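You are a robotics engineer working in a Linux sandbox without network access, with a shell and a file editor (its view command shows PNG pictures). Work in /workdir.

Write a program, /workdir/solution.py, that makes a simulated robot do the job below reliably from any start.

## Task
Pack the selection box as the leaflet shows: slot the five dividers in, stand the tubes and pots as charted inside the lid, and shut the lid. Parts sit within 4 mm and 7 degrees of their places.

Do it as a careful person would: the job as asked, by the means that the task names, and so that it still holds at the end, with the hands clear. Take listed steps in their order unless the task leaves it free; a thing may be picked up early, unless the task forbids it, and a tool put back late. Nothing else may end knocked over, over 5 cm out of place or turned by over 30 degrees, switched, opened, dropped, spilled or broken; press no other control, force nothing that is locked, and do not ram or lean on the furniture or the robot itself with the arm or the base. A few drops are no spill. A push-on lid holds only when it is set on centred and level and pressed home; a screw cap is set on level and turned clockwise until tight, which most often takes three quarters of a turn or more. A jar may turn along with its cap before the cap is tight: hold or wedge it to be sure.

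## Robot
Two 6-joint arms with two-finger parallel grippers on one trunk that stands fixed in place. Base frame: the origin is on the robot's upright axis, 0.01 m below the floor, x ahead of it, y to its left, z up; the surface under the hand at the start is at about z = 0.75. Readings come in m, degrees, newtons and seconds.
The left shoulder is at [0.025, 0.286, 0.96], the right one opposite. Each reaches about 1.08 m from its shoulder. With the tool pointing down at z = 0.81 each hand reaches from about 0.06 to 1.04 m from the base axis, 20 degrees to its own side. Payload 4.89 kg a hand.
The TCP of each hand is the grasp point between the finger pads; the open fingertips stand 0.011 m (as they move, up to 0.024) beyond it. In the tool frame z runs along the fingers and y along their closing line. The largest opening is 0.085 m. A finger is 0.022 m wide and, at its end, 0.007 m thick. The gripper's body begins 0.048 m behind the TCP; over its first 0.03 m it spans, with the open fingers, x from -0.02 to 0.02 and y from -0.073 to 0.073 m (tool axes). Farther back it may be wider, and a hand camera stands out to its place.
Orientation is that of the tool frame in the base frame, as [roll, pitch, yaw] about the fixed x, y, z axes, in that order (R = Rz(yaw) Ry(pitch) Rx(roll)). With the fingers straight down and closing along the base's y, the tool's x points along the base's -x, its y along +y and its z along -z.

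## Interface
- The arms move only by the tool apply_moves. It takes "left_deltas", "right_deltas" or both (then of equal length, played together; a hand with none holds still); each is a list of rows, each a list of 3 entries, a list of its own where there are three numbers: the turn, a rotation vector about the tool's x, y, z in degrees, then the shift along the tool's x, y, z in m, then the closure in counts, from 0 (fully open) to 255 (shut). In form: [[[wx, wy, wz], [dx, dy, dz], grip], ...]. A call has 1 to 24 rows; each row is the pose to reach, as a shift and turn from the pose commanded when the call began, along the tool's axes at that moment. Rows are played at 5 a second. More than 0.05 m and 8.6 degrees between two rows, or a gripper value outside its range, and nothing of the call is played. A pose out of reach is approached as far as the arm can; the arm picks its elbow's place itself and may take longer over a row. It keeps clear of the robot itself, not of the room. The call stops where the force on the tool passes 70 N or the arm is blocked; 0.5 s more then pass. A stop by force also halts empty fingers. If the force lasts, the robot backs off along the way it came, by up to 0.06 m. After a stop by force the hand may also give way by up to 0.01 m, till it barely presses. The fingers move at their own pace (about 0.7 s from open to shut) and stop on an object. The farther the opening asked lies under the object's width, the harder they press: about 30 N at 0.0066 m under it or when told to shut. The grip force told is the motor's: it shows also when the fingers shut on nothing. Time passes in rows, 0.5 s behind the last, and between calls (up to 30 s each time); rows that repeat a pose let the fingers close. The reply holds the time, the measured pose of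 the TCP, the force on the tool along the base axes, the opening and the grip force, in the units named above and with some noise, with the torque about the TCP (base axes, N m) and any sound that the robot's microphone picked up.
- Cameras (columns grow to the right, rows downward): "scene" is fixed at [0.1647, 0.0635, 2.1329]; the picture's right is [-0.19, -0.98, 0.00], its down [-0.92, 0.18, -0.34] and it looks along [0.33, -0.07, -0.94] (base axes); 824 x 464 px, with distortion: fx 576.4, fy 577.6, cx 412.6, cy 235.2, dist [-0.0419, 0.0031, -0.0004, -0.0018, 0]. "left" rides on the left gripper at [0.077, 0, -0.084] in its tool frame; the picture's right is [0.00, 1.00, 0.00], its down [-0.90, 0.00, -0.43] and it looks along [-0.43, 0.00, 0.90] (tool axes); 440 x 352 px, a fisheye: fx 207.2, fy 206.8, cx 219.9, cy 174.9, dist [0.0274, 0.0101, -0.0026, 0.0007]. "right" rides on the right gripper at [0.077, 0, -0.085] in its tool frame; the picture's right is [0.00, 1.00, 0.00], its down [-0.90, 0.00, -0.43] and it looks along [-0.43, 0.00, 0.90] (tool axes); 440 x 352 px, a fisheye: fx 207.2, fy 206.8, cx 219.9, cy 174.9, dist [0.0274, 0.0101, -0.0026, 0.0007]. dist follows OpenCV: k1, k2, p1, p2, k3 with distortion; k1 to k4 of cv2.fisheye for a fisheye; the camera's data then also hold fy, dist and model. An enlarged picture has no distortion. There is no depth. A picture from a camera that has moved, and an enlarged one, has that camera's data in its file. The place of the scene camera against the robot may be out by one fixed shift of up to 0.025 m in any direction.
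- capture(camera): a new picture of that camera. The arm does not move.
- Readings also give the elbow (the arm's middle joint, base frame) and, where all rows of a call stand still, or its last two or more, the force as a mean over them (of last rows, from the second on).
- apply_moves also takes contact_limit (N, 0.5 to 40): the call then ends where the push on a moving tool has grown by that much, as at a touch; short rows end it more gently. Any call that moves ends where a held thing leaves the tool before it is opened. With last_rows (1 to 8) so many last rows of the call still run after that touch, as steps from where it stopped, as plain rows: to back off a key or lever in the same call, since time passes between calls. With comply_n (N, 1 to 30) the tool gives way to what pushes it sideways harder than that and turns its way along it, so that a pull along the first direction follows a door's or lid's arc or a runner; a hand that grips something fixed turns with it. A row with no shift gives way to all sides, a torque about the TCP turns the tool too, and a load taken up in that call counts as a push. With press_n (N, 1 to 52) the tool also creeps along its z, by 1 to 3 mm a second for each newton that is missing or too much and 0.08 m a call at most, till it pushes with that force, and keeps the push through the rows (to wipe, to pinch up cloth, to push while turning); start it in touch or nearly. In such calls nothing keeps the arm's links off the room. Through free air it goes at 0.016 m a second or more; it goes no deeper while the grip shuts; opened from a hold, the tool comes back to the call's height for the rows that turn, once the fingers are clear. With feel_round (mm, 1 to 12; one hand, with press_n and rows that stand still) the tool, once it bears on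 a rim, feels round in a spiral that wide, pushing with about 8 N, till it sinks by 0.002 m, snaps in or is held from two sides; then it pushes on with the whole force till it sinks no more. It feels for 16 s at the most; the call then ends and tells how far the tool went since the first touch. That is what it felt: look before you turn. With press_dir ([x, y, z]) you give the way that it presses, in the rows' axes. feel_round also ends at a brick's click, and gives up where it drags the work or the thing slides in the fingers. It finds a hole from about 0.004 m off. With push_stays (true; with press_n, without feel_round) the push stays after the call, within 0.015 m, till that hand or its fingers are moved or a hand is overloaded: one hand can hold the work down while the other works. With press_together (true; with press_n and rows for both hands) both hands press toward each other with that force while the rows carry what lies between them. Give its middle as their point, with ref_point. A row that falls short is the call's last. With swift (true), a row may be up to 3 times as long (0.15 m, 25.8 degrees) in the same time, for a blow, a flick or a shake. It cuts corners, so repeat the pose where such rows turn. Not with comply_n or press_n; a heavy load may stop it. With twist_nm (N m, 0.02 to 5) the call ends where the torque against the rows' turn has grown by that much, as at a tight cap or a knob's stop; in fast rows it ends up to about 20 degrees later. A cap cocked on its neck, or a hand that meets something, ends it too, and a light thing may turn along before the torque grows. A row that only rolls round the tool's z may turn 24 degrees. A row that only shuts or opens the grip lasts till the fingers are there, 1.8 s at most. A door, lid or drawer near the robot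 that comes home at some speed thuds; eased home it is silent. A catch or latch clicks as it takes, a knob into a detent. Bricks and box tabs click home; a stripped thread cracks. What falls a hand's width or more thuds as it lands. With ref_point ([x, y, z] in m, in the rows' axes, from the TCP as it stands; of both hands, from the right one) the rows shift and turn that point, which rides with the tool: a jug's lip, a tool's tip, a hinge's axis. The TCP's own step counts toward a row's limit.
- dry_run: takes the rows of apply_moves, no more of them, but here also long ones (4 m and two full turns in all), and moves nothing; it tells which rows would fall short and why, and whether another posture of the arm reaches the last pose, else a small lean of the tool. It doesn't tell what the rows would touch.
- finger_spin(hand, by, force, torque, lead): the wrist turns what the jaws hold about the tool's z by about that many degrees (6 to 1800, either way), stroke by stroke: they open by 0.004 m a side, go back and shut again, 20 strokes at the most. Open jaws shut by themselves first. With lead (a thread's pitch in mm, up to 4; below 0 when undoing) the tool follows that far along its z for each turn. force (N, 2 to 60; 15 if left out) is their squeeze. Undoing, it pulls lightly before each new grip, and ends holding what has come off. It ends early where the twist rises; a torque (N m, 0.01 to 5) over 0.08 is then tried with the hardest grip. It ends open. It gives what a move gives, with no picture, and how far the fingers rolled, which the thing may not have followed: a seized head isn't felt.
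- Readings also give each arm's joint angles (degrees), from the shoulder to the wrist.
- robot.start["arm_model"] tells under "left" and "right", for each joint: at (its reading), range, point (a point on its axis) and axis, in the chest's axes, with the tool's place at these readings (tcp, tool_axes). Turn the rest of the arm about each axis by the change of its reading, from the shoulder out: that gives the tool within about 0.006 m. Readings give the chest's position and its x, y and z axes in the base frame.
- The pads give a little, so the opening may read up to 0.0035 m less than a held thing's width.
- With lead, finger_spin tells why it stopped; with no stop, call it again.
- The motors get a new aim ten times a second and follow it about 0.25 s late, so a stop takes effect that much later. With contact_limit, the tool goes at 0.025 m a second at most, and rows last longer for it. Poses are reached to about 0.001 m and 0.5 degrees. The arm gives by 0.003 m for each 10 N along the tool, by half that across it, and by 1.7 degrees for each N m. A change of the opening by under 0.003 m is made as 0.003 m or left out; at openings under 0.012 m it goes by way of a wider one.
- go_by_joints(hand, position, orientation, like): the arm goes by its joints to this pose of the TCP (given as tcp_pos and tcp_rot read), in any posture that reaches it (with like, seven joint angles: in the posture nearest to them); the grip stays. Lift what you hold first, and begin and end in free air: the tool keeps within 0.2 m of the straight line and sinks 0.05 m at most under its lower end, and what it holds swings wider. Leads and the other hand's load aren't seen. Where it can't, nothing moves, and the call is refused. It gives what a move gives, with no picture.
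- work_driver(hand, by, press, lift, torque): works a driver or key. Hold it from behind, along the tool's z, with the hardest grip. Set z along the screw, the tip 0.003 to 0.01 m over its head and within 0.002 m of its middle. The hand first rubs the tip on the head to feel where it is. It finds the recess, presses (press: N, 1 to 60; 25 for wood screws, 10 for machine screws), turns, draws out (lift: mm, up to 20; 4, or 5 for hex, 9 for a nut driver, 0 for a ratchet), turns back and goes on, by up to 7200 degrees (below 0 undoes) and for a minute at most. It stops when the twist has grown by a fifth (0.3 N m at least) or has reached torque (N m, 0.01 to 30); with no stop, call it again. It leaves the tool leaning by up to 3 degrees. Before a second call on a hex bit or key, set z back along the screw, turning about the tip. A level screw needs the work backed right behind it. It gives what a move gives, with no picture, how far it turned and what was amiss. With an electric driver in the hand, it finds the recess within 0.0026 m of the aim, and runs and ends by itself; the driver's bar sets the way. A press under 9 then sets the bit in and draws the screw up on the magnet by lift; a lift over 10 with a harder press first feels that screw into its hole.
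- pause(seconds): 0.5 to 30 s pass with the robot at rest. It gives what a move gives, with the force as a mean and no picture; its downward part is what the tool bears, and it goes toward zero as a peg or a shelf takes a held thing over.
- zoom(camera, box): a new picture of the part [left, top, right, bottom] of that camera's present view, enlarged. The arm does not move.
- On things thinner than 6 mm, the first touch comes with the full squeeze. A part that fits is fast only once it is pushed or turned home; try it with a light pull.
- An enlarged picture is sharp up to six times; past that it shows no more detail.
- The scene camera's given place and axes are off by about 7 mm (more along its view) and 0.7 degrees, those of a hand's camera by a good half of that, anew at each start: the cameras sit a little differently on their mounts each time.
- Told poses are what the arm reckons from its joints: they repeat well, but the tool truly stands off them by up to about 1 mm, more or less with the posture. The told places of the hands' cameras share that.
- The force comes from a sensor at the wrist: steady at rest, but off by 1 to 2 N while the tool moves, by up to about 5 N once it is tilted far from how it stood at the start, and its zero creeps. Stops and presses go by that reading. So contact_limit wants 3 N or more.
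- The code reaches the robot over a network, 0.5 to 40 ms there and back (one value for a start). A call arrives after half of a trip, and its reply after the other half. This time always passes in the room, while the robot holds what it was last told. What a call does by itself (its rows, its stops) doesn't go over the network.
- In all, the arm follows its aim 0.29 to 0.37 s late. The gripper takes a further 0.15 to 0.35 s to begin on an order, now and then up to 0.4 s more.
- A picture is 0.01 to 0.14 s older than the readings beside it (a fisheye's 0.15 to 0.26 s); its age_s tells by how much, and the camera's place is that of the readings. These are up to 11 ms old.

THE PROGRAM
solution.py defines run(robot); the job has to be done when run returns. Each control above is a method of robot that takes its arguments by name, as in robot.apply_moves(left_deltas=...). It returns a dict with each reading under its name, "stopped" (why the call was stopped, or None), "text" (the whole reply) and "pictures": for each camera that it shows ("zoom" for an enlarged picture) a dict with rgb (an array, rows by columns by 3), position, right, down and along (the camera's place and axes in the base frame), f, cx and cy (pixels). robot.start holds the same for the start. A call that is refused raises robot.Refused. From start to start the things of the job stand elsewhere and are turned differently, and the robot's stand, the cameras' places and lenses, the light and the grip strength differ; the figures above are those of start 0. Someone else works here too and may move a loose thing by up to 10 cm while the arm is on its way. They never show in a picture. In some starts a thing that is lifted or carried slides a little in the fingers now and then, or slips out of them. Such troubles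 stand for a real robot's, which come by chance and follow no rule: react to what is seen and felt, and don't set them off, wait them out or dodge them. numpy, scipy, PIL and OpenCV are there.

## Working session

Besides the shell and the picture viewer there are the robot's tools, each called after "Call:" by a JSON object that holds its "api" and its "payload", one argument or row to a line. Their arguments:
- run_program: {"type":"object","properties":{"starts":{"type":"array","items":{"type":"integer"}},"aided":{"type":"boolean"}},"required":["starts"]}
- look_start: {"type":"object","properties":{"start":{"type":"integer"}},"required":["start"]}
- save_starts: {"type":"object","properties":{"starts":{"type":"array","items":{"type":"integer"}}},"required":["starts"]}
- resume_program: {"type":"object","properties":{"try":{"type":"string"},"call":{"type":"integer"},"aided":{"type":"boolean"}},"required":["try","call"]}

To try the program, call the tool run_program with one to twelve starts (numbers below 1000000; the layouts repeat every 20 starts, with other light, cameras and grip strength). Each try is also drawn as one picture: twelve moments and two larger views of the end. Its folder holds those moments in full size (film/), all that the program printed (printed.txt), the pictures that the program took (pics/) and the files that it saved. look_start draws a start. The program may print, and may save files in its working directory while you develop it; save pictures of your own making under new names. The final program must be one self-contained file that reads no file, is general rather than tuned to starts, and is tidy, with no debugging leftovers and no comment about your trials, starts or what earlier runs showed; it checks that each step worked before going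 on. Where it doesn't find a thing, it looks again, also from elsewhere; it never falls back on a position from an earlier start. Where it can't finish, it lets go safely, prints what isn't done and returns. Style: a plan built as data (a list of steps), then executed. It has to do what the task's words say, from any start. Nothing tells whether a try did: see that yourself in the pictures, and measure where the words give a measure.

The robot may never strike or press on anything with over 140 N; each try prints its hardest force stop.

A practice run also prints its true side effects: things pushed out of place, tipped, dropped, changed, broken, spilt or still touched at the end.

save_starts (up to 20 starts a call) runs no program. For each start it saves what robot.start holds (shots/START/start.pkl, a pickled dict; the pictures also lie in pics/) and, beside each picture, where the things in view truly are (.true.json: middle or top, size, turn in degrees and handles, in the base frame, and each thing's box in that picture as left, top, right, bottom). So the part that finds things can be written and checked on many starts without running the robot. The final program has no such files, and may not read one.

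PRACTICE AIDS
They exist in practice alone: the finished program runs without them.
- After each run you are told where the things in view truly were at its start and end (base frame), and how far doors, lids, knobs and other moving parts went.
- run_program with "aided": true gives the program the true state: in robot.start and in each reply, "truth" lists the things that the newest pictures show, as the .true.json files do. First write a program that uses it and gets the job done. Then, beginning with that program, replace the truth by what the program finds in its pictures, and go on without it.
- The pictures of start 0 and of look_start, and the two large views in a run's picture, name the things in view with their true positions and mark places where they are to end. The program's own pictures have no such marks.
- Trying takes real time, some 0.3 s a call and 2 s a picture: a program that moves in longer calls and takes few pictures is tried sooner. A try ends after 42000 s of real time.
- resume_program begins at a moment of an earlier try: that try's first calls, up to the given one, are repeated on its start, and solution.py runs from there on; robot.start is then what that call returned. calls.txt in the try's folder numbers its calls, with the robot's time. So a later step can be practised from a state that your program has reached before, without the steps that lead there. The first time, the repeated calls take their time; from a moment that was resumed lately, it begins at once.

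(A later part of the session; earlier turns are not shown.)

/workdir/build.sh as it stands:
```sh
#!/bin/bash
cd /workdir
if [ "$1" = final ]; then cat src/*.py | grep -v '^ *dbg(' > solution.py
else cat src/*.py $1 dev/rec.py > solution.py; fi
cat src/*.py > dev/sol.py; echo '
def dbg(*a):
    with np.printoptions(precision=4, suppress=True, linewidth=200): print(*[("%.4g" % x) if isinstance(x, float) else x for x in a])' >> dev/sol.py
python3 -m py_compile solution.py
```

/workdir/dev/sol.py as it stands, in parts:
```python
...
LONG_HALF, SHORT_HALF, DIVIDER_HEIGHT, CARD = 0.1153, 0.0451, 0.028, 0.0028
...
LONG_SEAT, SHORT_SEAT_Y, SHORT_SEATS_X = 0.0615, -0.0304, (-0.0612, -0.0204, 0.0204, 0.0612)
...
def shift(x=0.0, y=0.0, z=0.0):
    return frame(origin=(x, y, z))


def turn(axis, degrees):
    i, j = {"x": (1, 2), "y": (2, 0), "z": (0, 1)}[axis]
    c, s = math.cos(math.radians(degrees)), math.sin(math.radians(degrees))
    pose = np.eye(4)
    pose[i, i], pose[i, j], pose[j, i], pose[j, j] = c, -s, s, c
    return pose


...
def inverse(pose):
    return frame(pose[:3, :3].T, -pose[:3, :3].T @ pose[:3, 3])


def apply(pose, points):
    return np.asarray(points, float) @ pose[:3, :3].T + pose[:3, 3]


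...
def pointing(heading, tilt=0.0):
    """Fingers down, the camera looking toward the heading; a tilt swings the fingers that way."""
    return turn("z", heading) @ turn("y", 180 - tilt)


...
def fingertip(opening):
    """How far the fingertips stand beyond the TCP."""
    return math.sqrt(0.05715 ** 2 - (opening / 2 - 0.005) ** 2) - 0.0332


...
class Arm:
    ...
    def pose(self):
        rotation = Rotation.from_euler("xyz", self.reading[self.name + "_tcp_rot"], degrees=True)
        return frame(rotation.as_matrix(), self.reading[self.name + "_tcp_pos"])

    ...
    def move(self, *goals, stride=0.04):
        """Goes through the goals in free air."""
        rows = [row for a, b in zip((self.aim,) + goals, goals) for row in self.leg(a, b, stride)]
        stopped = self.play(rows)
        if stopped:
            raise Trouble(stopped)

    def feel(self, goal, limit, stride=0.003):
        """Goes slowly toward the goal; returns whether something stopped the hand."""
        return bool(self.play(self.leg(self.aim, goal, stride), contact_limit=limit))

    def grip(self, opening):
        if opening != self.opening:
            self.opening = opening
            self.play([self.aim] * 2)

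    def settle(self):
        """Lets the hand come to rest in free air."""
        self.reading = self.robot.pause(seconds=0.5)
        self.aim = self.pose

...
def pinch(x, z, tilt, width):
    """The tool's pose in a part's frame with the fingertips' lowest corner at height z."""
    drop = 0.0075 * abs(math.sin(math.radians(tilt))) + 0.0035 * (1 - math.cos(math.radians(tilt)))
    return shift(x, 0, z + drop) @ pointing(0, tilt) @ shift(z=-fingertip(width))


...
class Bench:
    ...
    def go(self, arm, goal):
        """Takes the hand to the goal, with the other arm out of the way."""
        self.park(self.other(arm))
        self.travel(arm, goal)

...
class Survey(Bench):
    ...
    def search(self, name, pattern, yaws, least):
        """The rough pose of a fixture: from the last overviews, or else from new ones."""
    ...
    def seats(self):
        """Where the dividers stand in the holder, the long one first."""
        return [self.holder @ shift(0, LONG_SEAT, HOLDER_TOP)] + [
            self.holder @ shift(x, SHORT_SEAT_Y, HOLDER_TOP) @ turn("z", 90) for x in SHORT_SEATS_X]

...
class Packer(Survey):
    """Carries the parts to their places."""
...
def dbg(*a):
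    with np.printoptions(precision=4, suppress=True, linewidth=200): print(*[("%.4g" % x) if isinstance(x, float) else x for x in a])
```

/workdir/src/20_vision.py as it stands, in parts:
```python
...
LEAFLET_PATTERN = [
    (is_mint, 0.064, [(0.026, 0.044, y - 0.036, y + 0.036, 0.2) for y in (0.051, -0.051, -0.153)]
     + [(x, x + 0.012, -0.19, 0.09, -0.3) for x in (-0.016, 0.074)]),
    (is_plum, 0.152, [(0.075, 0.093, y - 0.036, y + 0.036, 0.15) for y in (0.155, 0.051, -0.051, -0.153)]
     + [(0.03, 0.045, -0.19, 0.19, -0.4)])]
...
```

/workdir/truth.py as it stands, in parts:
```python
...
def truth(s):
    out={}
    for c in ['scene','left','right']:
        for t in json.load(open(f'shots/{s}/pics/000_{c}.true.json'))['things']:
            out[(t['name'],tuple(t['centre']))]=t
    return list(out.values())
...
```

```bash
cd /workdir && cat src/50_bench.py src/60_survey.py
```

```text
# ---------------------------------------------------------------- the bench and ways across it

class Bench:
    """What is known of the things on the bench, and how the arms get about between them."""

    def __init__(self, robot):
        self.arms = [Arm(robot, "left"), Arm(robot, "right")]
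        self.table, self.box, self.holder, self.leaflet = NOMINAL_TABLE, None, None, None
        self.lid_angle = LID_OPEN
        self.dividers = [Divider("long divider", LONG_HALF)]
        self.dividers += [Divider("short divider", SHORT_HALF) for _ in SHORT_SEATS_X]
        self.sweets = {(kind, colour): Sweet(kind, colour) for kind in ("tube", "pot") for colour in HUES}
        self.parts = self.dividers + list(self.sweets.values())

    def set_box(self, pose):
        for part in self.parts:
            if part.packed:
                part.pose = pose @ inverse(self.box) @ part.pose
        self.box = pose

    def lid(self, opened):
        """The lid's frame: origin on the hinge, the free edge toward -y, the top toward z."""
        return self.box @ shift(0, BOX_Y, BOX_TOP) @ turn("x", -opened)

    def lid_solid(self):
        return Solid(self.lid(self.lid_angle), (-BOX_X, -2 * BOX_Y, 0), (BOX_X, 0, LID_DEPTH))

    def solids(self, *without):
        """All obstacles but the named fixtures and the given parts."""
        found = {"table": [Solid(np.eye(4), (-1, -2, 0), (2, 2, self.table))]}
        if self.box is None or self.leaflet is None:
            found["unknown"] = [Solid(np.eye(4), (0.8 if self.box is not None else 0.3, -2, 0),
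                                      (2, 2, self.table + 0.27))]
        if self.box is not None:
            found["lid"] = [self.lid_solid()]
            found["box"] = [Solid(self.box @ turn("z", yaw), low, (BOX_X, BOX_Y, BOX_TOP)) for yaw in (0, 180)
                            for low in ((BOX_X - WALL - RIB, -BOX_Y, 0), (-BOX_X, BOX_Y - WALL - RIB, 0))]
        if self.holder is not None:
            found["holder"] = [Solid(self.holder, (-HOLDER_HALF, -HOLDER_HALF, 0),
                                     (HOLDER_HALF, HOLDER_HALF, HOLDER_BLOCKS))]
        if self.leaflet is not None:
            found["leaflet"] = [Solid(self.leaflet @ turn("y", LEAFLET_LEAN), (0, -LEAFLET_HALF, 0),
                                      (0.15, LEAFLET_HALF, LEAFLET_LENGTH))]
        held = [arm.load for arm in self.arms]
        found.update({part: [part.solid()] for part in self.parts if part.pose is not None and part not in held})
        return [solid for key, some in found.items() if key not in without for solid in some]

    def screens(self, *without):
        return self.solids("unknown", "table", "holder", *without)

    def clearance(self, arm, poses, body, solids):
        """For each tool pose, the least gap from the arm to an obstacle (-1 out of reach)."""
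        poses = np.asarray(poses)
        span, _, links = arm.posture(poses)
        gaps, ok = np.full(len(poses), -1.0), np.isfinite(span)
        hand = body[:, :3] @ poses[ok, :3, :3].transpose(0, 2, 1) + poses[ok, None, :3, 3]
        centres = np.concatenate([hand, links[ok]], 1)
        radii = np.r_[body[:, 3], np.full(links.shape[1], 0.052)]
        gaps[ok] = np.min([(solid.gap(centres) - radii).min(1) for solid in solids], 0)
        return gaps

    def raised(self, arm, pose, height):
        """The pose lifted to a height over the bench, drawn in as far as the reach needs."""
        inward = unit((arm.shoulder - pose[:3, 3]) * (1, 1, 0))
        rise = max(0.0, self.table + height - pose[2, 3])
        options = [shift(*inward * pull) @ shift(z=rise) @ pose for pull in np.arange(0, 0.25, 0.015)]
        return options[int(np.argmax(arm.posture(options)[0] < MAX_SPAN - 0.006))]

    def routes(self, arm, goal):
        yield []
        heights = (0.13, 0.16, 0.19, 0.22, 0.26, 0.31, 0.36)
        for height in heights:
            yield [self.raised(arm, pose, height) for pose in (arm.aim, goal)]
        for height in heights:
            ends = [self.raised(arm, pose, height) for pose in (arm.aim, goal)]
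            middle = (0.55, 0.2 * arm.side, self.table + height)
            yield [ends[0]] + [frame(pose[:3, :3], middle) for pose in ends] + [ends[1]]

    def travel(self, arm, goal):
        """Takes the hand to the goal by the lowest way that is clear."""
        body, solids, start = arm.body(), self.solids(), arm.aim
        end_gaps = self.clearance(arm, [start, goal], body, solids)
        best = (-0.012, None)
        for vias in self.routes(arm, goal):
            stops = [start] + vias + [goal]
            stops = [b for a, b in zip(stops, stops[1:]) if distance(a, b) > 1e-4 or angle(a, b) > 0.02]
            if not stops:
                return
            rows = np.array([row for a, b in zip([start] + stops, stops) for row in arm.leg(a, b, 0.02)])
            wanted = np.min([np.minimum(0.025, gap + 0.15 * norm(rows[:, :3, 3] - end[:3, 3])) - 0.002
                             for gap, end in zip(end_gaps, (start, goal))], 0)
            gaps = self.clearance(arm, rows, body, solids)
            slack = (gaps - wanted).min()
            if slack > best[0] and (gaps >= np.minimum(wanted, 0.003)).all():
                best = (slack, stops)
            if slack >= 0:
                break
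        if best[1] is None:
            raise Trouble(f"no clear way for the {arm.name} hand")
        arm.move(*best[1])

    def park(self, arm):
        rest = shift(0.33, 0.64 * arm.side, NOMINAL_TABLE + 0.34) @ pointing(30 * arm.side)
        if distance(arm.aim, rest) > 0.02:
            self.travel(arm, rest)

    def go(self, arm, goal):
        """Takes the hand to the goal, with the other arm out of the way."""
        self.park(self.other(arm))
        self.travel(arm, goal)

    def other(self, arm):
        return self.arms[1 - self.arms.index(arm)]

    def viewpoints(self, arm, points, ranges, screens):
        """Clear poses from which to look at the points: (tool pose, slant of the view, which show)."""
        middle, options = (points.min(0) + points.max(0)) / 2, []
        for heading, tilt, slant, far in itertools.product(range(0, 360, 30), (-25, 0, 18, 35), (8, 22), ranges):
            sight = apply(turn("y", -slant), (0, 0, far)) + arm.camera[:3, 3]
            options.append((shift(*middle) @ pointing(heading, tilt) @ shift(*-sight), abs(tilt + slant)))
        body, poses = arm.body(), [pose for pose, _ in options]
        clear = self.clearance(arm, poses, body, self.solids()) > 0.04
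        clear &= arm.posture(poses)[0] < MAX_SPAN - 0.008
        for pose, slant in itertools.compress(options, clear):
            arm.lens.pose, arm.lens.screen = pose @ arm.camera, moved_balls(pose, body[:-1])
            yield pose, slant, arm.lens.sees(points, screens)

    def look_at(self, points, ranges, screens=None, arms=None, weights=None, slant=0):
        """Brings the best placed camera to where it sees most of the points; returns arm and view."""
        weights = np.ones(len(points)) if weights is None else weights
        choices = [(10 * (1 - weights[seen].sum() / weights.sum()) + abs(view_slant - slant) / 40
                    + distance(arm.aim, pose) + angle(arm.aim, pose) / 200, arm, pose)
                   for arm in arms or self.arms
                   for pose, view_slant, seen in self.viewpoints(arm, points, ranges, screens or self.screens())]
        if not choices:
            raise Trouble("no camera can be brought there")
        _, arm, pose = min(choices, key=lambda choice: choice[0])
        self.go(arm, pose)
        return arm, arm.picture(surround(points, 0.025))


def surround(points, margin):
    return (np.asarray(points)[:, None] + circle(margin, 0, 8)).reshape(-1, 3)


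# ---------------------------------------------------------------- finding things

class Survey(Bench):
    """Finds the things and keeps track of them."""

    def __init__(self, robot):
        super().__init__(robot)
        self.robot, self.chart = robot, {}
        self.overviews = [View(p, white_gains(p["rgb"])) for p in robot.start["pictures"].values()]

    def overview(self, arm, x, y):
        self.go(arm, shift(x, y, self.table + 0.36) @ pointing(0))
        return arm.picture()

    def search(self, name, pattern, yaws, least):
        """The rough pose of a fixture: from the last overviews, or else from new ones."""
        stands = [(arm, x, y * arm.side) for x, y in ((0.55, 0.1), (0.7, 0.3)) for arm in self.arms]
        while True:
            if self.overviews:
                pose, score = spot(self.overviews, pattern, self.table, yaws)
                dbg('search', name, pose[:2, 3], yaw_of(pose), score)
                if score > least:
                    return pose
            if not stands:
                raise Trouble(f"the {name} is not to be seen")
            self.overviews = [self.overview(*stands.pop(0))]

    def fit_box(self, views, reach, height_error=0.0006, mount_freedom=(0,) * 6):
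        fit = fit_outline(views, BOX_PARTS, self.box, (reach, reach, height_error, 0, 0, 500 * reach), reach,
                          self.screens("box", *self.dividers), mount_freedom)
        dbg('fit_box', apply(inverse(self.box), fit.pose[:3, 3]) * 1e3, wrap(yaw_of(fit.pose) - yaw_of(self.box)), fit.share, fit.count)
        return fit

    def box_points(self):
        return apply(self.box, lattice(np.linspace(-BOX_X, BOX_X, 5), (-BOX_Y, 0, BOX_Y - 0.006), [BOX_TOP]))

    def find_box(self):
        self.set_box(self.search("box", BOX_PATTERN, range(0, 360, 4), 0.5))
        if self.leaflet is None:
            self.leaflet = self.search("leaflet", LEAFLET_PATTERN, range(-45, 46, 3), 0.45)
        _, view = self.look_at(surround(self.box_points(), 0.015), (0.33, 0.4), self.screens("box"))
        for reach in (0.03, 0.008):
            fit = self.fit_box([view], reach, 0.015)
            self.set_box(fit.pose)
        if fit.share < 0.6:
            self.overviews = []
            raise Trouble("the box is not where it seemed to be")
        self.table = self.box[2, 3]

    def calibrate(self, index):
        """Finds how a hand's camera truly sits, from unlike views of the box."""
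        arm, views, used = self.arms[index], [], []
        options = [(pose, seen.mean() - slant / 400) for pose, slant, seen
                   in self.viewpoints(arm, self.box_points(), (0.28, 0.36), self.screens("box"))]
        for _ in range(5):
            pose, _ = max(options, key=lambda option: 150 * option[1] + min(
                [angle(option[0], p) + 60 * norm(option[0][:3, 2] - p[:3, 2]) for p in used], default=0))
            used.append(pose)
        headings = arm.posture(used + [arm.aim])[1]
        order = np.argsort(headings[:-1])
        for k in order if headings[-1] < headings[:-1].mean() else order[::-1]:
            self.go(arm, used[k])
            views.append(arm.picture(surround(apply(self.box, BOX_PARTS[0][0]), 0.025)))
        fit = self.fit_box(views, 0.016, 0.01, (0.004,) * 3 + (0.5,) * 3)
        dbg('mount', fit.mount[:3, 3] * 1e3, Rotation.from_matrix(fit.mount[:3, :3]).as_rotvec(degrees=True), 'box', fit.pose[:3, 3], yaw_of(fit.pose))
        if fit.share < 0.6:
            self.overviews = []
            self.find_box()
            raise Trouble("the views of the box do not agree")
        arm.mount, self.table = fit.mount, fit.pose[2, 3]
        self.set_box(fit.pose)
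        for view in views:
            view.pose = view.told @ arm.mount
            self.scan(view)

    def read_chart(self):
        """Reads which sweet goes where: rings are tubes and discs are pots."""
        cells = list(itertools.product((1, -1), range(-2, 3)))
        marks = np.array([(0.045 * column, -0.0535 - 0.0208 * row, LID_DEPTH - WALL) for row, column in cells])
        lid = self.lid(self.lid_angle)
        rim = [Solid(lid, (-BOX_X, y, 0), (BOX_X, y + WALL, LID_DEPTH)) for y in (-2 * BOX_Y, -WALL)]
        rim.append(Solid(lid, (-BOX_X, -2 * BOX_Y, LID_DEPTH), (BOX_X, 0, LID_DEPTH + 0.01)))
        rim += [Solid(lid, (x, -2 * BOX_Y, 0), (x + WALL, 0, LID_DEPTH)) for x in (-BOX_X, BOX_X - WALL)]
        _, view = self.look_at(apply(lid, surround(marks, 0.01)), (0.28, 0.36), screens=rim, slant=50)
        for cell, mark in zip(cells, marks):
            ring, middle = (view.colours(apply(lid, mark + circle(r, 0))) for r in (0.01, 0.002))
            colour = max(HUES, key=lambda name: IS_COLOUR[name](ring).mean())
            self.chart[cell] = ("pot" if IS_COLOUR[colour](middle).mean() > 0.5 else "tube", colour)
            dbg('chart', cell, self.chart[cell], IS_COLOUR[colour](ring).mean(), IS_COLOUR[colour](middle).mean())
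        if set(self.chart.values()) != set(self.sweets):
            raise Trouble("the chart could not be read")

    def seats(self):
        """Where the dividers stand in the holder, the long one first."""
        return [self.holder @ shift(0, LONG_SEAT, HOLDER_TOP)] + [
            self.holder @ shift(x, SHORT_SEAT_Y, HOLDER_TOP) @ turn("z", 90) for x in SHORT_SEATS_X]

    def fit_holder(self, view, reach):
        fit = fit_outline([view], HOLDER_PARTS, self.holder, (reach, reach, 0.0006, 0, 0, 600 * reach), reach,
                          self.screens())
        dbg('fit_holder', apply(inverse(self.holder), fit.pose[:3, 3]) * 1e3, wrap(yaw_of(fit.pose) - yaw_of(self.holder)), fit.share, fit.count)
        return fit

    def find_holder(self):
        rough = self.search("divider holder", HOLDER_PATTERN, range(0, 90, 5), 0.3)
        points = apply(rough, lattice(*[np.linspace(-0.1, 0.1, 5)] * 2, [0.035]))
        _, view = self.look_at(points, (0.3, 0.38))
        self.holder = spot([view], HOLDER_PATTERN, self.table, range(0, 90, 3))[0]
        fit = self.fit_holder(view, 0.015)
        if fit.share < 0.5:
            self.holder, self.overviews = None, []
            raise Trouble("the divider holder is not where it seemed to be")

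        def filled(yaw):
            self.holder = fit.pose @ turn("z", yaw)
            top = lattice(np.linspace(-0.04, 0.04, 30), [0], [DIVIDER_HEIGHT])
            return sum(is_pale(view.colours(apply(seat, top))).mean() for seat in self.seats())
        dbg('filled', [round(filled(y), 2) for y in range(0, 360, 90)])
        self.holder = fit.pose @ turn("z", max(range(0, 360, 90), key=filled))
        for divider, seat in zip(self.dividers, self.seats()):
            divider.pose = seat
        self.scan(view)

    def scan(self, view):
        """Updates the loose sweets from a view; returns those that it shows standing."""
        fits = {}
        for kind, colour, point in cap_candidates(view, self.table + 0.0435):
            sweet = self.sweets[kind, colour]
            if sweet.packed or not view.sees([point], self.screens(*self.parts))[0]:
                continue
            fit = fit_outline([view], sweet.outline, shift(*point[:2], self.table),
                              (0.004, 0.004, 0.0005, 0, 0, 0), 0.005, self.screens(*self.parts))
            dbg('  cand', sweet.name, fit.pose[:3, 3], fit.share, fit.count)
            if fit.share > 0.5 and fit.count > (fits[sweet].count if sweet in fits else 60):
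                fits[sweet] = fit
        for sweet, fit in fits.items():
            sweet.pose = fit.pose
        return list(fits)

    def find_sweets(self):
        """Looks over the bench, likely places first, till every sweet has been seen."""
        places = bench_grid(self.table + 0.04, 0.03, (0.36, 1.15), (-0.6, 0.6)).reshape(-1, 3)
        places = places[np.min([solid.gap(places) for solid in self.solids("table", *self.parts)], 0) > 0.01]
        odds = np.exp(-norm(places - self.box[:3, 3] - (0, -0.15, 0)) / 0.15)
        for _ in range(16):
            missing = [sweet.name for sweet in self.sweets.values() if sweet.pose is None]
            dbg('missing', missing)
            if not missing:
                return
            near = norm(places[:, None] - places) < 0.17
            group = near[(near @ odds).argmax()]
            _, view = self.look_at(places[group], (0.33, 0.42), weights=odds[group])
            self.scan(view)
            shown = view.sees(surround(places, 0.015), self.screens(*self.parts)).reshape(len(places), -1)
            odds[shown.all(1)] *= 0.01
            odds[group] *= 0.5
        raise Trouble("not to be seen: " + ", ".join(missing))
```

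```bash
cd /workdir && cat src/70_pack.py dev/e3.py dev/rec.py tr.py; ls runs/006_start12 runs/006_start12/pics | head -100
```

```text
# ---------------------------------------------------------------- packing

@dataclass
class Stand:
    """How a hand comes down on a part, or on the part's place."""
    cost: float
    tool: np.ndarray       # the tool's pose in the frame of the part or place
    lift: np.ndarray       # from there to where the hand hovers
    opening: float

    def low(self, pose):
        return pose @ self.tool

    def high(self, pose):
        return shift(*self.lift) @ pose @ self.tool


class Packer(Survey):
    """Carries the parts to their places."""

    def stand(self, arm, part, pose, grasp, openings, rise, leans):
        """The best way to have the hand on a part that is at the pose, or None."""
        options = []
        for yaw, lean in itertools.product(part.yaws, leans):
            lift = (pose @ turn("z", yaw))[:3, :3] @ (rise * math.tan(math.radians(lean)), 0, rise)
            options.append(Stand(abs(lean) / 30, turn("z", yaw) @ grasp, lift, 0.0))
        ways = np.array([[shift(*k * o.lift) @ o.low(pose) for k in (0, 0.33, 0.67, 1)] for o in options])
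        spans, headings, _ = arm.posture(ways.reshape(-1, 4, 4))
        spans = spans.reshape(len(options), -1).max(1)
        if not np.isfinite(spans).any():
            return None
        solids, best = self.solids(part), None
        tall = self.solids(part, "table", "box", "holder", *self.dividers)
        for rank, opening in enumerate(openings):
            body = arm.body(opening)
            least, room = (self.clearance(arm, ways.reshape(-1, 4, 4), body, some).reshape(len(options), -1).min(1)
                           for some in (solids, tall))
            costs = (np.array([o.cost for o in options]) + rank + 0.02 / np.clip(room, 0.001, 0.025)
                     + 100 * np.maximum(spans - 0.8, 0) + abs(headings[::4]) / 300)
            costs[least < 0.0015] = np.inf
            k = int(costs.argmin())
            if costs[k] < (best.cost if best else np.inf):
                best = Stand(float(costs[k]), options[k].tool, options[k].lift, opening)
        return best

    def plan_carry(self, part, source, target, rise):
        """The best (cost, arm, pick stand, place stand) to carry a part in one grip, or None."""
        best = None
        leans = (0,) if isinstance(part, Divider) else (0, 15, -15)
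        for (cost, grasp), arm in itertools.product(sorted(part.grasps(), key=lambda g: g[0]), self.arms):
            cost += 0.5 * distance(arm.aim, source)
            if best and cost + 1.6 > best[0]:
                continue
            place = self.stand(arm, part, target, grasp, [part.release_opening], rise, (0,))
            pick = place and self.stand(arm, part, source, grasp, part.pick_openings, 0.05, leans)
            if pick and (best is None or cost + pick.cost + place.cost < best[0]):
                best = (cost + pick.cost + place.cost, arm, pick, place, grasp)
        return best

    def sight(self, arm, part):
        """Looks at a loose part from the hovering hand; returns whether it is still there."""
        before = part.pose
        if isinstance(part, Sweet):
            view = arm.picture(apply(before, circle(0.07, 0.03)))
            if part not in self.scan(view):
                part.pose = None
                return False
            return distance(before, part.pose) < 0.008
        view = arm.picture(np.vstack([apply(self.holder, HOLDER_PARTS[0][0]), apply(before, part.outline[0][0])]))
        fit = self.fit_holder(view, 0.005)
        if fit.share < 0.5:
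            raise Trouble("holder moved")
        for divider in self.dividers:
            if not divider.packed:
                divider.pose = fit.pose @ inverse(self.holder) @ divider.pose
        self.holder = fit.pose
        f = fit_outline([view], part.outline, part.pose, (0.002, 0.001, 0, 0, 0, 0.5), 0.003, self.screens(part))
        dbg('fit_div', apply(inverse(part.pose), f.pose[:3, 3]) * 1e3, wrap(yaw_of(f.pose) - yaw_of(part.pose)), f.share, f.count)
        return True

    def in_hand(self, arm, view):
        part = arm.load
        view.screen = moved_balls(arm.pose, arm.body(arm.width)[:-1])
        pose = arm.pose @ arm.hold
        f = fit_outline([view], part.outline, pose, (0.003, 0.0005, 0.003, 0.3, 3, 0.3 * isinstance(part, Divider)), 0.006)
        dbg('in_hand', part.name, apply(inverse(pose), f.pose[:3, 3]) * 1e3, Rotation.from_matrix((inverse(pose) @ f.pose)[:3, :3]).as_rotvec(degrees=True), f.share, f.count, 'mid', apply(pose, (0, 0, part.height / 2)))

    def carry(self, part, place):
        for _ in range(4):
            if part.pose is None:
                self.find_sweets()
            plan = self.plan_carry(part, part.pose, self.box @ place, 0.04 if isinstance(part, Divider) else 0.055)
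            if plan is None:
                raise Trouble("no grip")
            cost, arm, pick, put, grasp = plan
            dbg('PLAN', part.name, arm.name, cost, 'tilt', angle(grasp, pointing(0)), grasp[0, 3], pick.cost, yaw_of(pick.low(part.pose)), pick.lift, pick.opening, put.cost, yaw_of(place @ put.tool))
            arm.opening = pick.opening
            self.go(arm, pick.high(part.pose))
            if self.sight(arm, part):
                break
            dbg('MOVED', part.name)
        if arm.feel(pick.low(part.pose), 8, 0.005):
            arm.move(pick.high(part.pose))
            raise Trouble("touched")
        arm.grip(max(0.0, part.width - 0.008))
        dbg('gripped', arm.width, arm.reading[arm.name + '_finger_force'], arm.force)
        if abs(arm.width - part.width + 0.001) > 0.003:
            arm.grip(pick.opening)
            arm.move(pick.high(part.pose))
            raise Trouble("missed")
        arm.load, arm.hold = part, inverse(grasp)
        try:
            arm.move(pick.high(part.pose), stride=0.015)
            self.go(arm, put.high(self.box @ place))
            view = arm.picture(apply(self.box, BOX_PARTS[0][0]))
            fit = self.fit_box([view], 0.005)
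            if fit.share < 0.5:
                dbg('BOX MOVED')
                raise Trouble("box moved")
            self.set_box(fit.pose)
            self.in_hand(arm, arm.picture(surround(apply(arm.pose @ arm.hold, part.balls[:, :3]), 0.015)))
            low = put.low(self.box @ place)
            arm.move(shift(z=0.034) @ low, stride=0.008)
            arm.settle()
            dbg('hover err', (arm.pose[:3, 3] - low[:3, 3]) * 1e3, angle(arm.pose, low), arm.force)
            arm.feel(shift(z=-0.0015) @ low, 6)
            dbg('seat', (arm.pose[:3, 3] - low[:3, 3]) * 1e3, arm.force, arm.width)
            arm.grip(part.release_opening)
        except Trouble:
            dbg('LOST', arm.width, arm.pose[:3, 3])
            arm.picture()
            self.robot.capture(camera="scene")
            part.pose, part.packed = self.box @ place, True
            raise
        finally:
            arm.load = None
        part.pose, part.packed = self.box @ place, True
        arm.move(put.high(part.pose), stride=0.015)
def run(robot):
    p = Packer(robot)
    p.find_box(); p.calibrate(1); p.calibrate(0); p.find_holder()
    try: p.read_chart()
    except Trouble as e: print(e)
    p.find_sweets()
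    steps = [(p.dividers[0], shift(z=BOX_FLOOR))] + [(p.dividers[1 + i], shift((i - 1.5) * PITCH, 0, BOX_FLOOR) @ turn('z', 90)) for i in range(4)]
    steps += [(p.sweets['tube', c], shift((i - 2) * PITCH, PITCH / 2, BOX_FLOOR)) for i, c in enumerate('green purple red orange yellow'.split())]
    steps += [(p.sweets['pot', c], shift((i - 2) * PITCH, -PITCH / 2, BOX_FLOOR)) for i, c in enumerate(HUES)]
    for part, place in steps:
        try: p.carry(part, place)
        except Trouble as e: print(part.name, e)
    p.look_at(p.box_points(), (0.28, 0.35), p.screens('box', *p.parts))
    arm = p.arms[0]; arm.opening = 0
    def tip(y, z): return p.box @ shift(0, y, z) @ pointing(90) @ shift(z=-fingertip(0))
    p.go(arm, tip(0.13, 0.15)); arm.move(tip(0.13, 0.10))
    for y, z in ((0.1, 0.1), (0.07, 0.11), (0.04, 0.11), (0.01, 0.1), (-0.01, 0.09), (-0.025, 0.07), (-0.03, 0.058), (-0.03, 0.05)):
        arm.feel(tip(y, z), 15, 0.005); dbg('lid', y, z, arm.force, apply(inverse(p.box) @ arm.pose, (0, 0, fingertip(0)))); robot.capture(camera='scene')
    arm.move(tip(-0.03, 0.2)); arm.picture()


import pickle as _pickle, traceback as _tb, time as _time
class _Rec:
    def __init__(s, robot):
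        s._r = robot; s.start = robot.start; s.Refused = robot.Refused; s.log = [('start', {}, robot.start)]
    def __getattr__(s, name):
        f = getattr(s._r, name)
        def call(**kw):
            r = f(**kw)
            q = dict(r); q['pictures'] = {c: {k: v for k, v in p.items() if k != 'rgb'} for c, p in r.get('pictures', {}).items()}
            s.log.append((name, kw, q))
            extra = {k: v for k, v in r.items() if 'sound' in k or 'heard' in k}
            if r.get('stopped') or extra: dbg('   !', name, (r.get('stopped') or '')[:90], extra)
            return r
        return call
_LOG = []
_REC = [None]
def dbg(*a):
    with np.printoptions(precision=4, suppress=True, linewidth=200):
        _LOG.append('[%d] ' % (len(_REC[0].log) - 1) + ' '.join(('%.4g' % x) if isinstance(x, float) else str(x) for x in a))
_run = run
def run(robot):
    rec = _REC[0] = _Rec(robot); t = _time.process_time()
    try:
        _run(rec)
    except Exception:
        print(_tb.format_exc()[-900:]); dbg(_tb.format_exc())
    finally:
        dbg('cpu', _time.process_time() - t)
        _pickle.dump(rec.log, open('rec.pkl', 'wb')); open('log.txt', 'w').write('\n'.join(_LOG) + '\n')
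import sys,pickle
L=pickle.load(open(sys.argv[1]+'/rec.pkl','rb'));a,b=int(sys.argv[2]),int(sys.argv[3]);key=sys.argv[4] if len(sys.argv)>4 else '~'
for i in range(a,min(b+1,len(L))):
    n,kw,r=L[i];h=[x for x in('left','right') if x+'_deltas' in kw or kw.get('camera')==x]
    o=[i,n[:5]]
    if n=='apply_moves':
        h=h[0];o+=[h[0],len(kw[h+'_deltas']),r['time'],r[h+'_tcp_pos'],r[h+'_ft_force'],r[h+'_gripper_width'],r[h+'_finger_force']]+[(k,v) for k,v in r.items() if not k.startswith(('left','right','chest','text','time','truth','pict','stop'))]
    elif n=='pause': continue
    o+=[(t['centre'],t.get('yaw'),t.get('tilt'),t.get('now')) for t in r.get('truth') or [] if key in t['name']]
    print(*o)
runs/006_start12:
calls.txt
film
film.png
log.txt
pics
printed.txt
rec.pkl
solution.py

runs/006_start12/pics:
000_left.json
000_left.png
000_right.json
000_right.png
000_scene.json
000_scene.png
005_zoom.json
005_zoom.png
012_zoom.json
012_zoom.png
015_zoom.json
015_zoom.png
019_zoom.json
019_zoom.png
023_zoom.json
023_zoom.png
026_zoom.json
026_zoom.png
033_zoom.json
033_zoom.png
036_zoom.json
036_zoom.png
040_zoom.json
040_zoom.png
044_zoom.json
044_zoom.png
047_zoom.json
047_zoom.png
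054_zoom.json
054_zoom.png
059_zoom.json
059_zoom.png
063_zoom.json
063_zoom.png
066_zoom.json
066_zoom.png
072_zoom.json
072_zoom.png
077_zoom.json
077_zoom.png
082_zoom.json
082_zoom.png
087_zoom.json
087_zoom.png
096_left.json
096_left.png
097_scene.json
097_scene.png
100_zoom.json
100_zoom.png
107_zoom.json
107_zoom.png
109_zoom.json
109_zoom.png
119_zoom.json
119_zoom.png
126_zoom.json
126_zoom.png
128_zoom.json
128_zoom.png
137_zoom.json
137_zoom.png
144_zoom.json
144_zoom.png
146_zoom.json
146_zoom.png
155_zoom.json
155_zoom.png
162_zoom.json
162_zoom.png
164_zoom.json
164_zoom.png
172_zoom.json
172_zoom.png
179_zoom.json
179_zoom.png
181_zoom.json
181_zoom.png
192_zoom.json
192_zoom.png
199_zoom.json
199_zoom.png
201_zoom.json
201_zoom.png
214_zoom.json
214_zoom.png
217_zoom.json
217_zoom.png
220_zoom.json
```

```bash
cd /workdir && cat runs/006_start12/log.txt | cut -c1-200 | grep -v cand | head -90; sed -n 60,100p runs/006_start12/calls.txt | cut -c1-160; cat runs/006_start12/pics/072_zoom.json; ls -la runs/006_start12/pics | wc -l
```

```text
[0] search box [0.704 0.158] -84 0.7553
[0] search leaflet [0.904 0.19 ] 9 0.6298
[4] fit_box [-1.9835 -2.222   7.0193] 0.6308 1 160
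[4] fit_box [-0.0022 -0.0005 -0.0008] 0.0002483 1 160
[21] fit_box [-2.6012  0.6207 -4.0203] 0.2896 0.9965 568
[21] mount [ 2.4635 -2.4841  3.3439] [-0.0875  0.1324  0.4549] box [0.7019 0.1624 0.748 ] -83.08
[38] fit_box [ 0.0405 -0.2447 -0.001 ] 0.02707 0.9762 781
[38] mount [ 1.5969 -2.4135  3.4795] [-0.1558  0.225  -0.2403] box [0.7017 0.1623 0.748 ] -83.05
[38] search divider holder [0.628 0.442] 80 0.6263
[43] fit_holder [-0.3967 -0.1937  0.4221] 0.0544 0.925 148
[43] filled [np.float64(1.7), np.float64(1.97), np.float64(4.93), np.float64(1.73)]
[47] chart (1, -2) ('tube', 'green') 1 0
[47] chart (1, -1) ('tube', 'purple') 0.8542 0
[47] chart (1, 0) ('tube', 'red') 0.7708 0
[47] chart (1, 1) ('tube', 'orange') 0.8125 0
[47] chart (1, 2) ('tube', 'yellow') 0.6875 0
[47] chart (-1, -2) ('pot', 'red') 1 1
[47] chart (-1, -1) ('pot', 'orange') 1 1
[47] chart (-1, 0) ('pot', 'yellow') 1 1
[47] chart (-1, 1) ('pot', 'green') 1 1
[47] chart (-1, 2) ('pot', 'purple') 1 1
[47] missing ['red tube', 'orange tube', 'yellow tube', 'purple tube', 'orange pot', 'green pot', 'purple pot']
[50] missing ['red tube', 'purple tube', 'green pot']
[53] missing ['red tube', 'purple tube', 'green pot']
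[57] missing ['red tube', 'green pot']
[61] missing ['green pot']
[65] missing []
[65] PLAN long divider left 3.161 tilt 0 -2.919e-18 1.06 -101.9 [0.   0.   0.05] 0.022 1.838 180
[69] fit_holder [-0.0055  0.3819 -0.1393] 0.07565 0.9541 104
[69] fit_div [-0.2177  0.3519  0.    ] -0.06806 0.8 128
[71] gripped 0.0024 15.2 [-0.1 -1.2  1. ]
[74]    ! apply_moves stopped in row 12 (left hand): the held thing left the tool; the commanded pose is now the {}
[74] LOST 0 [0.7024 0.1626 0.9302]
[77] PLAN short divider left 2.377 tilt 0 -0.017 0.8396 168.1 [0.   0.   0.05] 0.022 0.8232 -90
[80] fit_holder [-0.1005 -0.8945  0.5044] -0.004311 0.9647 82
[80] fit_div [0.6068 0.2853 0.    ] -0.2381 1 160
[82] gripped 0.0024 15.5 [-0.3 -0.7  0.9]
[86] fit_box [-0.0181 -0.1206 -0.16  ] -0.04782 0.9474 108
[88] in_hand short divider [ 2.8614  0.3286 -2.1874] [-0.0503 -0.4942 -0.0898] 0.5316 42 mid [0.6957 0.2319 0.8136]
[90] hover err [-1.9281  0.819  24.9263] 0.8305 [ 0.6 -1.2  0.4]
[91]    ! apply_moves stopped in row 5 (left hand): the force on the tool changed by as much as was asked; the c {}
[91] seat [-1.5281  0.719  19.6263] [-0.4 -0.7  1.7] 0.0024
[93] PLAN short divider left 2.308 tilt 0 -0.017 0.8396 168.1 [0.   0.   0.05] 0.022 0.823 -90
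[96] fit_holder [ 0.1117  0.3262 -0.0161] 0.00783 0.978 89
[96] fit_div [0.3027 0.2187 0.    ] -0.0823 1 160
[98] gripped 0.0024 15.4 [-0.3 -0.8  0.8]
[102] fit_box [ 0.1653  0.4155 -0.0526] 0.01809 0.9457 122
[104] in_hand short divider [ 2.2977  0.0966 -2.9342] [ 0.0218 -1.4702 -0.2778] 0.8125 65 mid [0.6992 0.1863 0.8067]
[106] hover err [ 0.424   0.0005 33.4789] 0.3156 [ 0.  -0.5  0.5]
[107]    ! apply_moves stopped in row 8 (left hand): the force on the tool changed by as much as was asked; the c {}
[107] seat [ 0.524  -0.2995 19.0789] [ 0.4 -0.7  1.7] 0.0024
[109] PLAN short divider left 2.313 tilt 0 -0.017 0.8396 168.1 [0.   0.   0.05] 0.022 0.8231 -90
[112] fit_holder [-0.0188  0.2284 -0.3018] -0.06741 0.9828 114
[112] fit_div [ 0.4332 -0.0668  0.    ] -0.185 0.9875 158
[114] gripped 0.0024 15.4 [-0.3 -0.9  1.3]
[118] fit_box [-0.1437  0.8634 -0.1065] -0.2014 0.8976 114
[120] in_hand short divider [ 2.6635  0.092  -3.3841] [-0.0039 -1.2545 -0.1329] 0.8125 65 mid [0.703  0.1391 0.8038]
[122] hover err [ 0.136   0.1636 34.0853] 0.3167 [ 0.9 -0.8  0.9]
[123]    ! apply_moves stopped in row 10 (left hand): the force on the tool changed by as much as was asked; the  {}
[123] seat [ 0.336  -0.7364 13.1853] [ 0.2 -0.8  1.4] 0.0024
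[125] PLAN short divider left 2.318 tilt 0 -0.017 0.8398 168.1 [0.   0.   0.05] 0.022 0.8224 -90
[128] fit_holder [-0.7748  0.2068  0.2507] -0.1883 0.9528 121
[128] fit_div [ 0.4337 -0.2834  0.    ] -0.03879 1 160
[130] gripped 0.0024 15.1 [-0.3 -0.4  1. ]
[134] fit_box [ 0.1778  0.9994 -0.0638] 0.2982 0.8774 93
[136] in_hand short divider [ 1.5801  0.0941 -3.2736] [-0.0232 -1.5589 -0.2019] 0.8077 63 mid [0.7107 0.0934 0.8061]
[138] hover err [ 0.2758 -0.4537 34.3491] 0.3099 [-0.4 -0.8  0.9]
[139]    ! apply_moves stopped in row 11 (left hand): the force on the tool changed by as much as was asked; the  {}
[139] seat [-0.1242 -0.1537  7.4491] [-0.2 -0.2  1.7] 0.0024
[141] PLAN green tube left 2.17 tilt 0 -2.836e-18 0.8 180 [0.   0.   0.05] 0.055 1.296 -90
[146] gripped 0.0288 20.6 [ 0.1 -0.3  0.8]
[150] fit_box [-0.4289 -0.1602  0.369 ] 0.02051 0.8487 101
[152] in_hand green tube [ 0.0787  0.2636 -0.2082] [-0.1417 -0.0184  0.    ] 0.806 216 mid [0.7157 0.2578 0.8293]
[154] hover err [-0.0721 -0.4718 33.7618] 0.3275 [-0.1 -0.6  0.5]
[155]    ! apply_moves stopped in row 5 (left hand): the force on the tool changed by as much as was asked; the c {}
[155] seat [-0.2721 -0.6718 29.0618] [ 0.4 -0.6  1.4] 0.0288
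[157] PLAN purple tube right 5.622 tilt 8 -0.0002225 0.8004 180 [0.   0.   0.05] 0.055 3.864 -120
[164] gripped 0.0291 20.3 [-0.2  0.8  0.2]
[168] fit_box [ 0.0728  0.2048 -0.0585] -0.09811 0.8841 122
[170] in_hand purple tube [-0.5862  0.4351  0.2606] [-0.1976  0.3849  0.    ] 0.692 191 mid [0.7205 0.2115 0.8284]
[172] hover err [ 0.204   0.1659 33.8678] 0.3414 [-0.1  0.5  0. ]
[173]    ! apply_moves stopped in row 6 (right hand): the force on the tool changed by as much as was asked; the  {}
[173] seat [ 0.604   0.1659 25.4678] [0.1 0.2 1.3] 0.0291
[175] PLAN red tube left 6.895 tilt 24 0.006418 1.493 -165 [0.0129 0.0035 0.05  ] 0.055 3.446 120
[181] MOVED red tube
[181] missing ['red tube']
[184] missing ['red tube']
[187] missing ['red tube']
[191] missing ['red tube']
[195] missing []
60 118.6 s pause
61 118.6 s zoom
62 123.3 s apply_moves
63 127.0 s apply_moves
64 128.0 s pause
65 128.0 s zoom
66 131.9 s apply_moves
67 135.5 s apply_moves
68 136.6 s pause
69 136.6 s zoom
70 139.3 s apply_moves
71 141.0 s apply_moves
72 142.8 s apply_moves
73 147.0 s apply_moves
74 149.8 s apply_moves
75 150.8 s pause
76 150.8 s capture
77 150.8 s capture
78 154.0 s apply_moves
79 155.0 s pause
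80 155.0 s zoom
81 157.7 s apply_moves
82 159.4 s apply_moves
83 161.3 s apply_moves
84 165.4 s apply_moves
85 166.4 s pause
86 166.4 s zoom
87 167.5 s pause
88 167.5 s zoom
89 168.6 s apply_moves
90 169.6 s pause
91 171.1 s apply_moves
92 172.5 s apply_moves
93 174.0 s apply_moves
94 176.5 s apply_moves
95 177.5 s pause
96 177.5 s zoom
97 180.3 s apply_moves
98 181.9 s apply_moves
99 183.8 s apply_moves
100 187.9 s apply_moves
{"position": [0.915, -0.199, 1.2134], "right": [0.8655, -0.501, 0.0037], "down": [-0.501, -0.8655, 0.0088], "along": [-0.0012, -0.0095, -1.0], "f": 483.8, "cx": 221.0, "cy": 251.4, "age_s": 0.162}119
```

View /workdir/runs/006_start12/film.png

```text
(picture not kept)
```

```bash
cd /workdir && cat truth.py && python3 -c "
from truth import truth
for t in truth(0):
    if 'box' in t['name'] or 'div' in t['name'] or 'red' in t['name']: print({k:v for k,v in t.items() if k!='box'})
for s in range(20):
    T={t['name']:t for t in truth(s)}
    print(s, [ (T[n]['centre'][:2],T[n].get('yaw')) for n in T if n in('selection box','long divider') or 'holder' in n])
"; cat runs/006_start12/printed.txt | cut -c1-300 | tail -20
```

```text
import json,pickle
def truth(s):
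    out={}
    for c in ['scene','left','right']:
        for t in json.load(open(f'shots/{s}/pics/000_{c}.true.json'))['things']:
            out[(t['name'],tuple(t['centre']))]=t
    return list(out.values())
if __name__=='__main__':
  for s in range(20):
    d=pickle.load(open(f'shots/{s}/start.pkl','rb'))
    print('---',s,d['left_tcp_pos'],d['right_tcp_pos'],d['pictures']['scene']['position'],d['pictures']['scene']['f'],d['pictures']['left']['f'],d['pictures']['left']['model'],d['pictures']['left']['rgb'].shape)
    T=truth(s)
    for t in sorted(T,key=lambda t:t['name'].split()[-1]):
        if 'size' not in t: print('  ',t); continue
        if 'tube' in t['name'] or 'pot' in t['name'] or 'short' in t['name']: continue
        print('  ',t['name'],t['centre'],t['size'],t['yaw'])
    print('   ',' '.join('%s %.2f %.2f,'%(t['name'].split()[0][:1]+t['name'].split()[-1][0],*t['centre'][:2]) for t in T if 'size' in t and('tube' in t['name'] or 'pot' in t['name'])))
{'name': 'selection box', 'centre': [0.678, 0.041, 0.766], 'size': [0.238, 0.097, 0.032], 'yaw': -65.0, 'tilt': 0, 'foot_top_z': [0.75, 0.782]}
{'name': 'long divider', 'centre': [0.593, 0.343, 0.772], 'size': [0.231, 0.003, 0.028], 'yaw': -50.0, 'tilt': 0, 'foot_top_z': [0.758, 0.786]}
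{'name': 'short divider', 'centre': [0.483, 0.332, 0.772], 'size': [0.09, 0.003, 0.028], 'yaw': 40.0, 'tilt': 0, 'foot_top_z': [0.758, 0.786]}
{'name': 'short divider', 'centre': [0.509, 0.3, 0.772], 'size': [0.09, 0.003, 0.028], 'yaw': 40.0, 'tilt': 0, 'foot_top_z': [0.758, 0.786]}
{'name': 'short divider', 'centre': [0.535, 0.269, 0.772], 'size': [0.09, 0.003, 0.028], 'yaw': 40.0, 'tilt': 0, 'foot_top_z': [0.758, 0.786]}
{'name': 'short divider', 'centre': [0.562, 0.237, 0.772], 'size': [0.09, 0.003, 0.028], 'yaw': 40.0, 'tilt': 0, 'foot_top_z': [0.758, 0.786]}
{'name': 'red straw tube', 'centre': [0.786, -0.223, 0.772], 'size': [0.029, 0.029, 0.044], 'yaw': 132.0, 'tilt': 0, 'foot_top_z': [0.75, 0.794]}
{'name': 'red sherbet pot', 'centre': [0.661, -0.216, 0.771], 'size': [0.033, 0.033, 0.043], 'yaw': -73.0, 'tilt': 0, 'foot_top_z': [0.75, 0.793]}
0 [([0.678, 0.041], -65.0), ([0.593, 0.343], -50.0)]
1 [([0.779, -0.068], -94.0), ([0.821, 0.214], -84.0), ([0.759, 0.208], -84.0)]
2 [([0.653, 0.06], -79.0), ([0.547, 0.343], -53.0)]
3 [([0.627, -0.108], 3.0), ([0.664, 0.139], -64.0)]
4 [([0.497, 0.032], -1.0), ([0.716, 0.283], -63.0)]
5 [([0.588, 0.039], -57.0), ([0.704, 0.313], -71.0)]
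6 [([0.622, 0.041], 95.0), ([0.709, 0.317], -88.0)]
7 [([0.741, 0.078], -76.0), ([0.734, 0.396], -48.0)]
8 [([0.715, 0.085], 53.0), ([0.896, 0.349], -104.0)]
9 [([0.753, -0.045], -87.0), ([0.792, 0.224], -89.0)]
10 [([0.569, 0.047], -171.0), ([0.564, 0.322], -56.0)]
11 [([0.773, 0.111], -90.0), ([0.856, 0.36], -77.0)]
12 [([0.701, 0.163], -83.0), ([0.689, 0.441], -102.0)]
13 [([0.81, -0.246], 83.0), ([0.902, 0.038], -125.0)]
14 [([0.649, -0.015], -3.0), ([0.83, 0.171], -79.0)]
15 [([0.773, -0.093], 82.0), ([0.882, 0.214], -83.0)]
16 [([0.708, 0.041], 98.0), ([0.666, 0.311], -88.0)]
17 [([0.626, 0.074], -79.0), ([0.721, 0.319], -91.0)]
18 [([0.723, 0.232], -82.0), ([0.744, 0.489], -109.0), ([0.686, 0.51], -109.0)]
19 [([0.635, -0.1], -92.0), ([0.704, 0.176], -73.0), ([0.645, 0.158], -73.0)]
long divider stopped in row 12 (left hand): the held thing left the tool; the commanded pose is now the measured one
Traceback (most recent call last):
  File "solution.py", line 1107, in run
    _run(rec)
    ~~~~^^^^^
  File "solution.py", line 1073, in run
    try: p.carry(part, place)
         ~~~~~~~^^^^^^^^^^^^^
  File "solution.py", line 1026, in carry
    if arm.feel(pick.low(part.pose), 8, 0.005):
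                ~~~~~~~~^^^^^^^^^^^
  File "solution.py", line 936, in low
    return pose @ self.tool
           ~~~~~^~~~~~~~~~~
ValueError: matmul: Input operand 0 does not have enough dimensions (has 0, gufunc core with signature (n?,k),(k,m?)->(n?,m?) requires 1)
```

```bash
cd /workdir && cat > dev/e4.py <<'EOF'
def run(robot):
    p = Packer(robot); p.table = 0.75
    p.box = shift(0.678, 0.041, 0.75) @ turn('z', -65)
    p.holder = shift(0.593, 0.343, 0.75) @ turn('z', -50) @ shift(y=-LONG_SEAT)
    p.leaflet = p.search("leaflet", LEAFLET_PATTERN, range(-45, 46, 3), 0.45)
    for d, s in zip(p.dividers, p.seats()): d.pose = s
    arm = p.arms[0]
    def tr(key):
        r = robot.capture(camera='left')
        return [t for t in r['truth'] if key in t['name']]
    def say(*a): dbg(*a, 'w', arm.width, 'F', arm.reading['left_finger_force'], arm.force)
    for d, spot_ in ((p.dividers[1], shift(0.47, 0.05, 0.75)), (p.dividers[0], shift(0.5, 0.14, 0.75))):
        g = pinch(0.02 if d.half < 0.1 else 0, 0.014, 0, CARD)
        if d.half > 0.1: pass
        arm.opening = 0.022
        p.go(arm, shift(z=0.05) @ d.pose @ g); arm.feel(d.pose @ g, 8, 0.005); arm.grip(0); say('grip')
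        arm.move(shift(z=0.06) @ d.pose @ g)
        lay = spot_ @ shift(z=0.004) @ turn('x', 35)
        arm.move(shift(z=0.06) @ lay @ g, lay @ g); arm.grip(0.03); arm.move(lay @ g @ shift(z=-0.05)); arm.move(shift(z=0.08) @ spot_ @ g)
        t = min(tr('divider'), key=lambda t: t['centre'][2]); dbg(t)
        c = shift(*t['centre'][:2], 0.75) @ turn('z', 0 * t['yaw'])
        arm.grip(0.04)
        low = c @ shift(0.025 if d.half < 0.1 else 0) @ pointing(0) @ shift(z=-fingertip(0.04))
        arm.move(shift(z=0.01) @ low); say('touch', arm.feel(shift(z=-0.004) @ low, 4, 0.001), arm.pose[2, 3] - low[2, 3])
        arm.move(shift(z=0.0016) @ arm.pose, stride=0.003); arm.settle(); say('before', arm.pose[2, 3] - low[2, 3])
        arm.grip(0.024 if d.half < 0.1 else 0.02); say('edge grip')
        arm.move(shift(z=0.08) @ low); arm.settle(); say('lifted', max(tr('divider'), key=lambda t: t['centre'][2]))
        arm.move(shift(z=0.003) @ low); arm.grip(0.04); arm.move(shift(z=0.1) @ low)
    arm.opening = 0
    def tip(y, z): return p.box @ shift(0, y, z) @ pointing(90) @ shift(z=-fingertip(0))
    p.go(arm, tip(0.13, 0.15)); arm.move(tip(0.13, 0.10))
    for y, z in ((0.1, 0.1), (0.12, 0.1), (0.07, 0.11), (0.09, 0.11), (0.05, 0.11), (0.03, 0.11), (0.01, 0.1), (-0.01, 0.09), (-0.025, 0.07), (-0.03, 0.058), (-0.03, 0.05)):
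        arm.feel(tip(y, z), 15, 0.005); r = robot.capture(camera='scene')
        dbg('lid', y, z, arm.force, apply(inverse(p.box) @ arm.pose, (0, 0, fingertip(0))), [t for t in r['truth'] if 'lid' in t['name'] or 'now' in t], [l for l in arm.reading['text'].split('\n') if 'sound' in l or 'heard' in l])
    arm.move(tip(-0.03, 0.2)); dbg(tr('box'), tr('lid'))
EOF
./build.sh dev/e4.py
```

```text
(no output)
```

Call:
{"api": "run_program", "payload": {
  "starts": [0],
  "aided": true
}}

```text
start 0: the program ran to its end; ended at 34 s after 20 calls; force stops 0; side effects: none; picture: runs/007_start0/film.png
truly, at the start (base frame, m): selection box middle [0.678, 0.041, 0.766], turned -65.0 degrees; long divider middle [0.593, 0.343, 0.772], turned -50.0 degrees; short divider middle [0.483, 0.332, 0.772], turned 40.0 degrees; short divider middle [0.509, 0.3, 0.772], turned 40.0 degrees; short divider middle [0.535, 0.269, 0.772], turned 40.0 degrees; short divider middle [0.562, 0.237, 0.772], turned 40.0 degrees; green straw tube middle [0.721, -0.143, 0.772], turned -11.0 degrees; purple straw tube middle [0.723, -0.264, 0.772], turned 171.0 degrees; red straw tube middle [0.786, -0.223, 0.772], turned 132.0 degrees; orange straw tube middle [0.503, -0.286, 0.772], turned -143.0 degrees; yellow straw tube middle [0.82, -0.113, 0.772], turned -83.0 degrees; red sherbet pot middle [0.661, -0.216, 0.771], turned -73.0 degrees; orange sherbet pot middle [0.952, -0.147, 0.771], turned -155.0 degrees; yellow sherbet pot middle [0.526, 0.015, 0.771], turned -107.0 degrees; green sherbet pot middle [0.533, 0.133, 0.771], turned -134.0 degrees; purple sherbet pot middle [0.644, -0.15, 0.771], turned 120.0 degrees
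truly, at the end (base frame, m): selection box middle [0.678, 0.041, 0.766], turned -65.0 degrees; long divider middle [0.593, 0.343, 0.772], turned -50.0 degrees; short divider middle [0.475, 0.043, 0.764], turned -12.0 degrees; short divider middle [0.51, 0.299, 0.772], turned 40.0 degrees; short divider middle [0.537, 0.267, 0.772], turned 40.0 degrees; short divider middle [0.563, 0.236, 0.772], turned 40.0 degrees; green straw tube middle [0.721, -0.143, 0.772], turned -11.0 degrees; purple straw tube middle [0.723, -0.264, 0.772], turned 171.0 degrees; red straw tube middle [0.786, -0.223, 0.772], turned 132.0 degrees; orange straw tube middle [0.503, -0.286, 0.772], turned -143.0 degrees; yellow straw tube middle [0.82, -0.113, 0.772], turned -83.0 degrees; red sherbet pot middle [0.661, -0.216, 0.771], turned -73.0 degrees; orange sherbet pot middle [0.952, -0.147, 0.771], turned -155.0 degrees; yellow sherbet pot middle [0.524, 0.017, 0.771], turned -108.0 degrees; green sherbet pot middle [0.533, 0.133, 0.771], turned -134.0 degrees; purple sherbet pot middle [0.644, -0.15, 0.771], turned 120.0 degrees
Traceback (most recent call last):
  File "solution.py", line 1123, in run
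    _run(rec)
    ~~~~^^^^^
  File "solution.py", line 1090, in run
    arm.move(shift(z=0.003) @ low); arm.grip(0.04); arm.move(shift(z=0.1) @ low)
    ~~~~~~~~^^^^^^^^^^^^^^^^^^^^^^
  File "solution.py", line 502, in move
    raise Trouble(stopped)
<run_path>.Trouble: stopped in row 4 (left hand): the held thing left the tool; the commanded pose is now the measured one
```

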